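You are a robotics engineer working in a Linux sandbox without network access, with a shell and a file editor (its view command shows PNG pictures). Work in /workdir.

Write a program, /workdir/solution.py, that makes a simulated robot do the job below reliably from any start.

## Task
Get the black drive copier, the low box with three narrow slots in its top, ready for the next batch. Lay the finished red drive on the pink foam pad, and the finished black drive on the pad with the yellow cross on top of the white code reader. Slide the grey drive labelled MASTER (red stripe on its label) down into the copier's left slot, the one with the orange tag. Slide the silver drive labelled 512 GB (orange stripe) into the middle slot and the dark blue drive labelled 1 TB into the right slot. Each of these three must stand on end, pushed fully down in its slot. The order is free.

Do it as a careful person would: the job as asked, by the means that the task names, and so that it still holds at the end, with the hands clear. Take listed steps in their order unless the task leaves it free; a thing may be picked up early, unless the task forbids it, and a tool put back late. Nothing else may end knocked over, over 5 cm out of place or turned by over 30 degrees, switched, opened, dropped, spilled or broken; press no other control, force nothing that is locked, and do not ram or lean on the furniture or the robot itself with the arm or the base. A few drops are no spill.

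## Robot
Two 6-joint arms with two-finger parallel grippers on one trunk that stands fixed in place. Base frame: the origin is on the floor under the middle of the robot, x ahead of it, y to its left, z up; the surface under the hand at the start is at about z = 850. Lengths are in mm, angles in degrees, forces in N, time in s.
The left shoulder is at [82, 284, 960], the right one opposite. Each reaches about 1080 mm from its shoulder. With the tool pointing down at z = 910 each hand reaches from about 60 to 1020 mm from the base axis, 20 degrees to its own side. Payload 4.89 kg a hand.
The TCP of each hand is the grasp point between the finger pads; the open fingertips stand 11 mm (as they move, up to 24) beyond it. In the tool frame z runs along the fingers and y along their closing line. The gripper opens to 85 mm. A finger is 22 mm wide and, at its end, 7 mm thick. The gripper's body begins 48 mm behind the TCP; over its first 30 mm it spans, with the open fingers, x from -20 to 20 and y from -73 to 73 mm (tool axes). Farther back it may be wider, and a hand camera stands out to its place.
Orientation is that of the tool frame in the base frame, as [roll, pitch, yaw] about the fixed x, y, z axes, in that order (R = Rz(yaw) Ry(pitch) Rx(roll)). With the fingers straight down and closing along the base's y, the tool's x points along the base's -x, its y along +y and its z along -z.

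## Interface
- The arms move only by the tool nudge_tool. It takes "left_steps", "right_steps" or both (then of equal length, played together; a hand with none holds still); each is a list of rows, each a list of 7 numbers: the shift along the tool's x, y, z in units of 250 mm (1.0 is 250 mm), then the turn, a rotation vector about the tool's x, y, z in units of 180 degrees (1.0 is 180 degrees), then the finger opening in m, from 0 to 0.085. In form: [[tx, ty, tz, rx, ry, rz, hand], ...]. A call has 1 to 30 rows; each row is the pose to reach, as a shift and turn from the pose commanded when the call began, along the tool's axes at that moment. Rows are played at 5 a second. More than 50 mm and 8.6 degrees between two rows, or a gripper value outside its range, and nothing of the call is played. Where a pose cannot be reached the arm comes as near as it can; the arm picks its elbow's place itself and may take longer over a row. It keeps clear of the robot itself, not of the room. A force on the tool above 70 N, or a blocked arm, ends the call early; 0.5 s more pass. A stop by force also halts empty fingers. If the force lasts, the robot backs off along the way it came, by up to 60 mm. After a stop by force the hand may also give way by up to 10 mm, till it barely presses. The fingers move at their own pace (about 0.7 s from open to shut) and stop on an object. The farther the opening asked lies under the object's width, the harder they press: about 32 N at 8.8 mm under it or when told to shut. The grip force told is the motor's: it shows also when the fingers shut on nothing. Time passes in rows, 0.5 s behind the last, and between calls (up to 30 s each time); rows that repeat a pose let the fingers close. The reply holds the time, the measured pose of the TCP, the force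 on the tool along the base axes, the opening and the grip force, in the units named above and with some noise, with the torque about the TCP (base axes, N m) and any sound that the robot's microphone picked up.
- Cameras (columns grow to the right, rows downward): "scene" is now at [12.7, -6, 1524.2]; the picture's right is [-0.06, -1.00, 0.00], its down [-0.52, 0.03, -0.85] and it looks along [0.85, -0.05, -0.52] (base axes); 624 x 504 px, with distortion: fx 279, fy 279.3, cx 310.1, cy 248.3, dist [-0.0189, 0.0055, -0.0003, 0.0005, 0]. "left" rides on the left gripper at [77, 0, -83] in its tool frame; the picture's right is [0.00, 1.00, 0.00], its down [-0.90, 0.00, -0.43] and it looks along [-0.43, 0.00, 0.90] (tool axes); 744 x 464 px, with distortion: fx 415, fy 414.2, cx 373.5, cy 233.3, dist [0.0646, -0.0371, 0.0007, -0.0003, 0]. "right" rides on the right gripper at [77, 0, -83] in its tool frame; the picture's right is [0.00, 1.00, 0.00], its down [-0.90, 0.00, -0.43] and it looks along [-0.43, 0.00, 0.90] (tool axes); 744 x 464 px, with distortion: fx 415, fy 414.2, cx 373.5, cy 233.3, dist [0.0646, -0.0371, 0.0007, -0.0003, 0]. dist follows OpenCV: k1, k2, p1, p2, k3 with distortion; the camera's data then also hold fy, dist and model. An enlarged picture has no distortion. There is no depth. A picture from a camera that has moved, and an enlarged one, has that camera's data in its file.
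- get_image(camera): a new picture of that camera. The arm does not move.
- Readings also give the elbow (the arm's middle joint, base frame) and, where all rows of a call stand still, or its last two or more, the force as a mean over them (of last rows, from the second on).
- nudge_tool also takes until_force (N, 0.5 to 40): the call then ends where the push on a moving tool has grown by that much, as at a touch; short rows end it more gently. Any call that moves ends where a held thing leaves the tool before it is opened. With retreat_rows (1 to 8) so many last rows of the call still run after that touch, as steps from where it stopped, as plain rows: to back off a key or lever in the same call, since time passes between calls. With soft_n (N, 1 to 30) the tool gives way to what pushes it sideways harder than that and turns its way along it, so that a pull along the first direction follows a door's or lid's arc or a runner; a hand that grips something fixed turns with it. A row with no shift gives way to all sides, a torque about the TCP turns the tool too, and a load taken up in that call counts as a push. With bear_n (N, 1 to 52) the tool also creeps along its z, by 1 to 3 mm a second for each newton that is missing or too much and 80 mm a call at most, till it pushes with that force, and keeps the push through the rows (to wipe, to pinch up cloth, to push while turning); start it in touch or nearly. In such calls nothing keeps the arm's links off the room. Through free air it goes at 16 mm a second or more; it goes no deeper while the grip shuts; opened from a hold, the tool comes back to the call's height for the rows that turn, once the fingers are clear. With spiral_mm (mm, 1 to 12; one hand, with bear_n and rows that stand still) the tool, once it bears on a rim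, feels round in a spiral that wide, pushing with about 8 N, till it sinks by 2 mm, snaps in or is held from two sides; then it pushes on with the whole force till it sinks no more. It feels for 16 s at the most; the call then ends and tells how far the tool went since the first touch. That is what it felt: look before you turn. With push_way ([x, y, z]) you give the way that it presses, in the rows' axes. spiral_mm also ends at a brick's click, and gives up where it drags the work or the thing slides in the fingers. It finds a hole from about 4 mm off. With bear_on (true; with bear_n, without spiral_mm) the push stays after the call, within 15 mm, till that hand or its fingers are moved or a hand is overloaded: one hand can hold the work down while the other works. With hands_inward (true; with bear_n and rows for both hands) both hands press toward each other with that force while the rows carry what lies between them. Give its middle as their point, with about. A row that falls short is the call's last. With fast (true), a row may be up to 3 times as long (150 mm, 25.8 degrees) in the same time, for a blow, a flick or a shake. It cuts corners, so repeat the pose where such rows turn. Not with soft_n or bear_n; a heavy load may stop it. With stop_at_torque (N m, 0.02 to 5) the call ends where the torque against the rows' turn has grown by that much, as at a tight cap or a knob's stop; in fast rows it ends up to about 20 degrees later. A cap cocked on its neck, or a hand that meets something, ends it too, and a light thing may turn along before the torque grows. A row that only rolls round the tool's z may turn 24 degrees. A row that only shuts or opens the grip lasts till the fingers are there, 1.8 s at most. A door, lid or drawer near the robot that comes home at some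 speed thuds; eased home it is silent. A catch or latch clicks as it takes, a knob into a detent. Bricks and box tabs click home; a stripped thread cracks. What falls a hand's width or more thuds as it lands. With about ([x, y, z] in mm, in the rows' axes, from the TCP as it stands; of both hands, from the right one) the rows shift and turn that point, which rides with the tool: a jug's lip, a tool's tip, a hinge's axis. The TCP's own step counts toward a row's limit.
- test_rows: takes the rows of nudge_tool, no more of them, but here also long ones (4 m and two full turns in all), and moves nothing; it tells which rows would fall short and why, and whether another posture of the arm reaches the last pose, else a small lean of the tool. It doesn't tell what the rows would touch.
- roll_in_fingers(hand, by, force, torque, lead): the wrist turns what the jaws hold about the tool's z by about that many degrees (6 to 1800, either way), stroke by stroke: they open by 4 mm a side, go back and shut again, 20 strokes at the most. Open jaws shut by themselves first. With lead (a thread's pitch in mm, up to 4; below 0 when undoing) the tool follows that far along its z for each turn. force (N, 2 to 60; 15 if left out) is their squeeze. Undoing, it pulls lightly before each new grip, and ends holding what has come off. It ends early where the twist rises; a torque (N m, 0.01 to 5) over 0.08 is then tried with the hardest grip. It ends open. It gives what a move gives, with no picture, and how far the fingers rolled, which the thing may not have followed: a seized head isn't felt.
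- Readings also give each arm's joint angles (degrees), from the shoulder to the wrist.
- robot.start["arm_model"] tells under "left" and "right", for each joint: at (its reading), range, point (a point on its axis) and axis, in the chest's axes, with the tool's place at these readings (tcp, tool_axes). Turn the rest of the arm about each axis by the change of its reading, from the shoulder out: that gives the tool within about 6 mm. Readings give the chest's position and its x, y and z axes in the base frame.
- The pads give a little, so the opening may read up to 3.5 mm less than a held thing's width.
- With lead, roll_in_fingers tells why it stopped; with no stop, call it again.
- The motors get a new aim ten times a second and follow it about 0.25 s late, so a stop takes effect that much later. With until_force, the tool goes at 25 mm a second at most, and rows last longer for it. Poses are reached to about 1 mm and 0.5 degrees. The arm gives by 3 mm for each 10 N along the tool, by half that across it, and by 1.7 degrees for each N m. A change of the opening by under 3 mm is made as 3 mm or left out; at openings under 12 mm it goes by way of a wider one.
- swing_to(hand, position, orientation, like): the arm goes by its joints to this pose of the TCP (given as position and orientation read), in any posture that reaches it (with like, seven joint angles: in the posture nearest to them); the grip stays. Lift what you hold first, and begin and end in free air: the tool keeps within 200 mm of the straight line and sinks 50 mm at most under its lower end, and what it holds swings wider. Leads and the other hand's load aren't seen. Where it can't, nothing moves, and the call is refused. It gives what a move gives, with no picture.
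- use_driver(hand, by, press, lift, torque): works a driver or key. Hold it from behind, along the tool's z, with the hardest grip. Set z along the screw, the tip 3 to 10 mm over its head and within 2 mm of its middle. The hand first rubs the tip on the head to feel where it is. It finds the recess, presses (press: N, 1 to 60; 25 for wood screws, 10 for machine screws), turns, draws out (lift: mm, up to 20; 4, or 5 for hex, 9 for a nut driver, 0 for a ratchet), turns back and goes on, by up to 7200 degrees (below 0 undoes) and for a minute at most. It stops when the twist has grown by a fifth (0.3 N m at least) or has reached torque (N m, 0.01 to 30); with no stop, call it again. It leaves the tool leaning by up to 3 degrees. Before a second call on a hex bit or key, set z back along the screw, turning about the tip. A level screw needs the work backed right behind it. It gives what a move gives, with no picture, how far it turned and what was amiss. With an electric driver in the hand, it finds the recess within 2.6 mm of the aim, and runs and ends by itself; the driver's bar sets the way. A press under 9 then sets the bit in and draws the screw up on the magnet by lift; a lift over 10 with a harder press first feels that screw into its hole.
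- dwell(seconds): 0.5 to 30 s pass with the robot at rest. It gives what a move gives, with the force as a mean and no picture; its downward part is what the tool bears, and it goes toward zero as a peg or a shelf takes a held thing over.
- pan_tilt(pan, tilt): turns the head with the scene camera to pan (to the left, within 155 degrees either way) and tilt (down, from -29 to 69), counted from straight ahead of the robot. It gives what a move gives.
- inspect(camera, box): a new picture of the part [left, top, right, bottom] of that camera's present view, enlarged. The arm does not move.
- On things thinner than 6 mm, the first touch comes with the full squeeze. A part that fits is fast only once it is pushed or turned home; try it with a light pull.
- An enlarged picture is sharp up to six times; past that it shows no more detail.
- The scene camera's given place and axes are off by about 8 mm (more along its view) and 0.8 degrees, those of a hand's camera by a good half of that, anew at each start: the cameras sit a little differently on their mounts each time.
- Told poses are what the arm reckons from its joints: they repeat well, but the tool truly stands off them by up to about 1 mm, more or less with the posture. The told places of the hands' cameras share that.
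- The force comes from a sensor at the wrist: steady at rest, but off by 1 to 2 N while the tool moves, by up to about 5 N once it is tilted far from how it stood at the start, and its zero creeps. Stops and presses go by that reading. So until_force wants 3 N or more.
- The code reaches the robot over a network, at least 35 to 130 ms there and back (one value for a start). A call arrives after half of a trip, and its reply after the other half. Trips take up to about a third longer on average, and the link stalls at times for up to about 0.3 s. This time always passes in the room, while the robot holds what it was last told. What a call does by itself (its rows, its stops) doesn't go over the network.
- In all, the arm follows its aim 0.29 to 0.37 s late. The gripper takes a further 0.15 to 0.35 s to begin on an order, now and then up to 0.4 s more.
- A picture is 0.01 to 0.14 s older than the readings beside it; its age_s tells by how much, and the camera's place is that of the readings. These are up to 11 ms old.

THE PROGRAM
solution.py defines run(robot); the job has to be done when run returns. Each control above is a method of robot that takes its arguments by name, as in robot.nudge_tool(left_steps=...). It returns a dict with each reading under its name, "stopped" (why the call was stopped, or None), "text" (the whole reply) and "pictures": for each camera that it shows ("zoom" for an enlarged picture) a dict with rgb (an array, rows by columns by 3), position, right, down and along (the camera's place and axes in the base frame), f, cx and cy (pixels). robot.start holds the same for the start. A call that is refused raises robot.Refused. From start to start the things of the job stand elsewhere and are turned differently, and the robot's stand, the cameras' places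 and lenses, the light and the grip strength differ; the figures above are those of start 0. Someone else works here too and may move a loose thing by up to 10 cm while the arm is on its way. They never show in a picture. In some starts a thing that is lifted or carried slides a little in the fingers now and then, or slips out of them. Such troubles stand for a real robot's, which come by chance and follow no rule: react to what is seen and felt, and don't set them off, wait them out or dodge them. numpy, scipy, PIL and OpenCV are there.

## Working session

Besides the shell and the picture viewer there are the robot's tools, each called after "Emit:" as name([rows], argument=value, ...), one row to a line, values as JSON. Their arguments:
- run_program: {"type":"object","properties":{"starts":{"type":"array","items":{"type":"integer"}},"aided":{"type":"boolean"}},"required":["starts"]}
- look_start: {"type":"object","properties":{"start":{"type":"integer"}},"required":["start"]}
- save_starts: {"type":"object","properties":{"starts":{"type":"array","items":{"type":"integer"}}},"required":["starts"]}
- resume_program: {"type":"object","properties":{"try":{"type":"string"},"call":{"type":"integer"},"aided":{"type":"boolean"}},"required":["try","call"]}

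Start 0 reads:
time_s: 0.0
left_position: [597.6, 369.5, 1103.7]
left_orientation: [-180.0, 0.0, -180.0]
left_contact_force: [0.0, 0.0, 0.0]
left_torque: [0.0, 0.0, 0.0]
left_grip_width: 85.1
left_grip_force: 0.1
left_joint angles: [-9.0, 4.5, 0.0, 91.0, 95.5, 90.0, -9.0]
left_elbow: [94.0, 417.9, 1384.0]
right_position: [447.6, -156.7, 1203.0]
right_orientation: [-180.0, 0.1, 180.0]
right_contact_force: [0.0, 0.0, 0.0]
right_torque: [0.0, 0.0, 0.0]
right_grip_width: 85.1
right_grip_force: 0.1
right_joint angles: [17.6, -5.2, 0.0, 86.1, 81.0, 90.0, 17.5]
right_elbow: [20.9, -424.9, 1383.1]
chest position: [-0.1, 0.1, 959.9]
chest axes: [[1.0, 0.0002, 0.0], [-0.0002, 1.0, 0.0], [0.0, 0.0, 1.0]]
head pan, tilt: [-3.5, 31.3]
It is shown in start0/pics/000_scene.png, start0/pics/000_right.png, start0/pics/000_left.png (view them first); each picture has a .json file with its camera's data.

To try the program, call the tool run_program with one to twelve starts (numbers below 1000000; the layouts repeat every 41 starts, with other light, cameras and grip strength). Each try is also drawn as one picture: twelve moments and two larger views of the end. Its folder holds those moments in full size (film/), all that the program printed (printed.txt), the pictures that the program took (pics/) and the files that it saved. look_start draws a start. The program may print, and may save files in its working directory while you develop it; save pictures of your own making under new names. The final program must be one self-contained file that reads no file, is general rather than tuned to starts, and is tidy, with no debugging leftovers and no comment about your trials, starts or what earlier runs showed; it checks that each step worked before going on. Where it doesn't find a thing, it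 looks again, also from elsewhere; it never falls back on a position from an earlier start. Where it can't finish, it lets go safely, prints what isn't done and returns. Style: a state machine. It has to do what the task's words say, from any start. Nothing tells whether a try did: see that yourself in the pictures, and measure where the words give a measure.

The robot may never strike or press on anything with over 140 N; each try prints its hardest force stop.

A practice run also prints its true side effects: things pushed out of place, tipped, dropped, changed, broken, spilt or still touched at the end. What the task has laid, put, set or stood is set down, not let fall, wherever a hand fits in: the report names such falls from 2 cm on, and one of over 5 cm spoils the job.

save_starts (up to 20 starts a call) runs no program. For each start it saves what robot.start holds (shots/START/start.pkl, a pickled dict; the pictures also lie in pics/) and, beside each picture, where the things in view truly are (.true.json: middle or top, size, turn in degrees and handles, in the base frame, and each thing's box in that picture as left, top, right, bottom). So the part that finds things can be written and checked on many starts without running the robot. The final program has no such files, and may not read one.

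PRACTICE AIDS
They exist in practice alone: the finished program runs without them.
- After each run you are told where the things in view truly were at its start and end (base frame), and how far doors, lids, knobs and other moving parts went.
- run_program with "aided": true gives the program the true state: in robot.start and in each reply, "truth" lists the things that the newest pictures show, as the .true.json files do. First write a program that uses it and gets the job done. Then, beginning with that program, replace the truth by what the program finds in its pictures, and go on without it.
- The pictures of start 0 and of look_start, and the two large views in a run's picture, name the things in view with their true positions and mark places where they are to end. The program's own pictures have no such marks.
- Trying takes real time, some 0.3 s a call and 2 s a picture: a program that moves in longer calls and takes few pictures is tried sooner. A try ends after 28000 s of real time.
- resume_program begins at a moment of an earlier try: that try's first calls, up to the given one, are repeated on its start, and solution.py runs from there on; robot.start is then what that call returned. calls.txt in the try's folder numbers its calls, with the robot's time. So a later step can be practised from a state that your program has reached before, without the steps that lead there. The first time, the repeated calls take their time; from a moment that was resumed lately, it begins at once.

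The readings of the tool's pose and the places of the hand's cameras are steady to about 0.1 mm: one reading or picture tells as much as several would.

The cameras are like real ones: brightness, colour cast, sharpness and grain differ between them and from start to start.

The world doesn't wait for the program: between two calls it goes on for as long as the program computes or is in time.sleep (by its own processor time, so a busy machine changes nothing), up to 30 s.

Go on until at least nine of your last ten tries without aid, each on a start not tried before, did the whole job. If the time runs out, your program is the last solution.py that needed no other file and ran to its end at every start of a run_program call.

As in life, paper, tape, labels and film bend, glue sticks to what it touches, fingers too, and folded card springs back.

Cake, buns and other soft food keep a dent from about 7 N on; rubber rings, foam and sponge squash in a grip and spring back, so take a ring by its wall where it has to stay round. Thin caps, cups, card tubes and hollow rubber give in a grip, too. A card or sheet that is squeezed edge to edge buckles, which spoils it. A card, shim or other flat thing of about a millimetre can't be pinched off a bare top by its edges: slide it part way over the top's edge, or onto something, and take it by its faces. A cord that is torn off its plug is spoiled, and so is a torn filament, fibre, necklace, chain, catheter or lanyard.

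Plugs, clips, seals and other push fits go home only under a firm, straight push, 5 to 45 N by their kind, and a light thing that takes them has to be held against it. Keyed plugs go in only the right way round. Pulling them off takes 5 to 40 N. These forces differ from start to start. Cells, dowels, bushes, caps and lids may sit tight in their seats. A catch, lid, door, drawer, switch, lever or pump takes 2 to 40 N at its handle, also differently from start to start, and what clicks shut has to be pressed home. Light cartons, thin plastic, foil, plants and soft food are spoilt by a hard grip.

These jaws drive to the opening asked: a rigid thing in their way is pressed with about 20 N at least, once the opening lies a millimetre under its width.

```bash
cd /workdir; ls -laR . | head -50; cat start0/pics/*.json; nproc; free -g; python3 -c "import cv2, numpy, scipy, PIL; print(cv2.__version__, numpy.__version__, scipy.__version__, PIL.__version__)"; python3 --version; pip list 2>/dev/null
```

```text
.:
total 16
drwxr-xr-x  4 agent agent 4096 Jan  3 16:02 .
drwxr-xr-x 22 root  root  4096 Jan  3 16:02 ..
drwxr-xr-x  2 agent agent 4096 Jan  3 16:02 pics
drwxr-xr-x  3 agent agent 4096 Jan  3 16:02 start0

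./pics:
total 8
drwxr-xr-x 2 agent agent 4096 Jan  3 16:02 .
drwxr-xr-x 4 agent agent 4096 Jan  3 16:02 ..

./start0:
total 12
drwxr-xr-x 3 agent agent 4096 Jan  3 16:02 .
drwxr-xr-x 4 agent agent 4096 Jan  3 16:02 ..
drwxr-xr-x 2 agent agent 4096 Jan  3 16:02 pics

./start0/pics:
total 1492
drwxr-xr-x 2 agent agent   4096 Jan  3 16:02 .
drwxr-xr-x 3 agent agent   4096 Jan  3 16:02 ..
-rw-r--r-- 1 agent agent    274 Jan  1  1970 000_left.json
-rw-r--r-- 1 agent agent 522368 Jan  1  1970 000_left.png
-rw-r--r-- 1 agent agent    273 Jan  1  1970 000_right.json
-rw-r--r-- 1 agent agent 506722 Jan  1  1970 000_right.png
-rw-r--r-- 1 agent agent    274 Jan  1  1970 000_scene.json
-rw-r--r-- 1 agent agent 471781 Jan  1  1970 000_scene.png
{"position": [521.7, 369.8, 1186.8], "right": [0.0011, 1.0, -0.0011], "down": [0.9032, -0.0005, 0.4292], "along": [0.4292, -0.0014, -0.9032], "f": 415.0, "cx": 373.5, "cy": 233.3, "fy": 414.2, "dist": [0.0646, -0.0371, 0.0007, -0.0003, 0], "model": "radial", "age_s": 0.066}{"position": [371.2, -156.9, 1287.0], "right": [0.0005, 1.0, -0.0006], "down": [0.9023, -0.0002, 0.431], "along": [0.431, -0.0008, -0.9023], "f": 415.0, "cx": 373.5, "cy": 233.3, "fy": 414.2, "dist": [0.0646, -0.0371, 0.0007, -0.0003, 0], "model": "radial", "age_s": 0.088}{"position": [12.7, -6.0, 1524.2], "right": [-0.0608, -0.9982, 0.0], "down": [-0.5185, 0.0316, -0.8545], "along": [0.8529, -0.0519, -0.5195], "f": 279.0, "cx": 310.1, "cy": 248.3, "fy": 279.3, "dist": [-0.0189, 0.0055, -0.0003, 0.0005, 0], "model": "radial", "age_s": 0.062}2
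               total        used        free      shared  buff/cache   available
Mem:               3           0           3           0           0           3
Swap:              0           0           0
4.12.0 2.3.5 1.16.1 12.3.0
Python 3.13.15
```

View /workdir/start0/pics/000_scene.png

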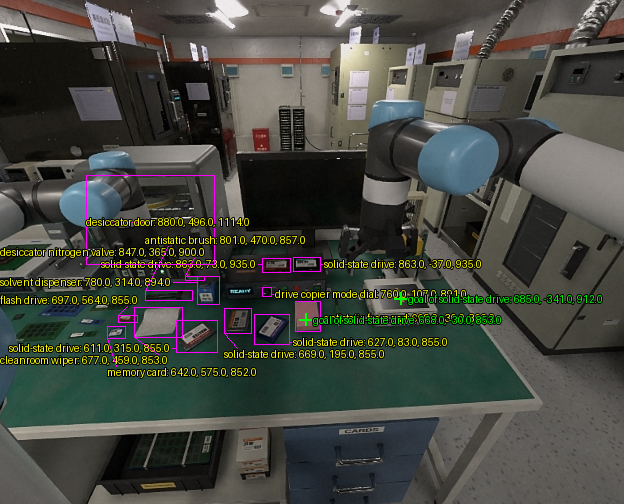

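View /workdir/start0/pics/000_right.png

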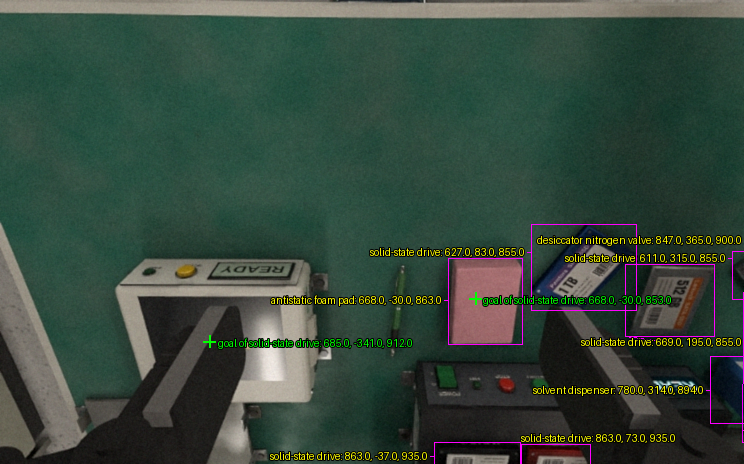

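View /workdir/start0/pics/000_left.png

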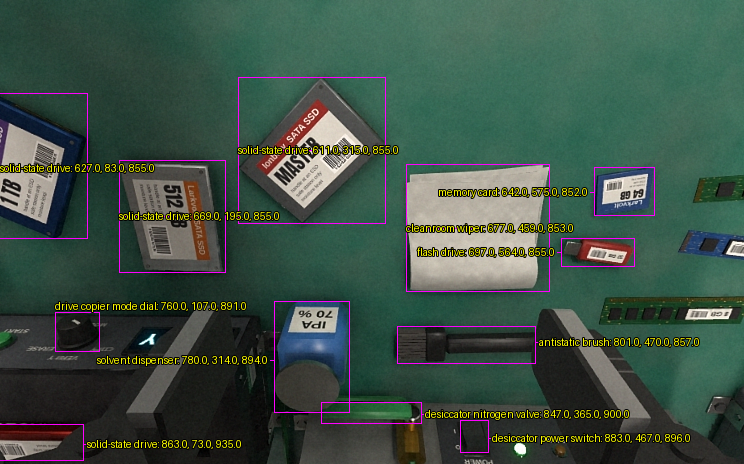

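Emit:
save_starts(starts=[0,1,2,3,4,5,6,7,8,9,10,11,12,13,14,15,16,17,18,19])

```text
shots/0: start.pkl, pics/000_scene.true.json, pics/000_right.true.json, pics/000_left.true.json
shots/1: start.pkl, pics/000_scene.true.json, pics/000_right.true.json, pics/000_left.true.json
shots/2: start.pkl, pics/000_scene.true.json, pics/000_right.true.json, pics/000_left.true.json
shots/3: start.pkl, pics/000_scene.true.json, pics/000_right.true.json, pics/000_left.true.json
shots/4: start.pkl, pics/000_scene.true.json, pics/000_right.true.json, pics/000_left.true.json
shots/5: start.pkl, pics/000_scene.true.json, pics/000_right.true.json, pics/000_left.true.json
shots/6: start.pkl, pics/000_scene.true.json, pics/000_right.true.json, pics/000_left.true.json
shots/7: start.pkl, pics/000_scene.true.json, pics/000_right.true.json, pics/000_left.true.json
shots/8: start.pkl, pics/000_scene.true.json, pics/000_right.true.json, pics/000_left.true.json
shots/9: start.pkl, pics/000_scene.true.json, pics/000_right.true.json, pics/000_left.true.json
shots/10: start.pkl, pics/000_scene.true.json, pics/000_right.true.json, pics/000_left.true.json
shots/11: start.pkl, pics/000_scene.true.json, pics/000_right.true.json, pics/000_left.true.json
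shots/12: start.pkl, pics/000_scene.true.json, pics/000_right.true.json, pics/000_left.true.json
shots/13: start.pkl, pics/000_scene.true.json, pics/000_right.true.json, pics/000_left.true.json
shots/14: start.pkl, pics/000_scene.true.json, pics/000_right.true.json, pics/000_left.true.json
shots/15: start.pkl, pics/000_scene.true.json, pics/000_right.true.json, pics/000_left.true.json
shots/16: start.pkl, pics/000_scene.true.json, pics/000_right.true.json, pics/000_left.true.json
shots/17: start.pkl, pics/000_scene.true.json, pics/000_right.true.json, pics/000_left.true.json
shots/18: start.pkl, pics/000_scene.true.json, pics/000_right.true.json, pics/000_left.true.json
shots/19: start.pkl, pics/000_scene.true.json, pics/000_right.true.json, pics/000_left.true.json
```

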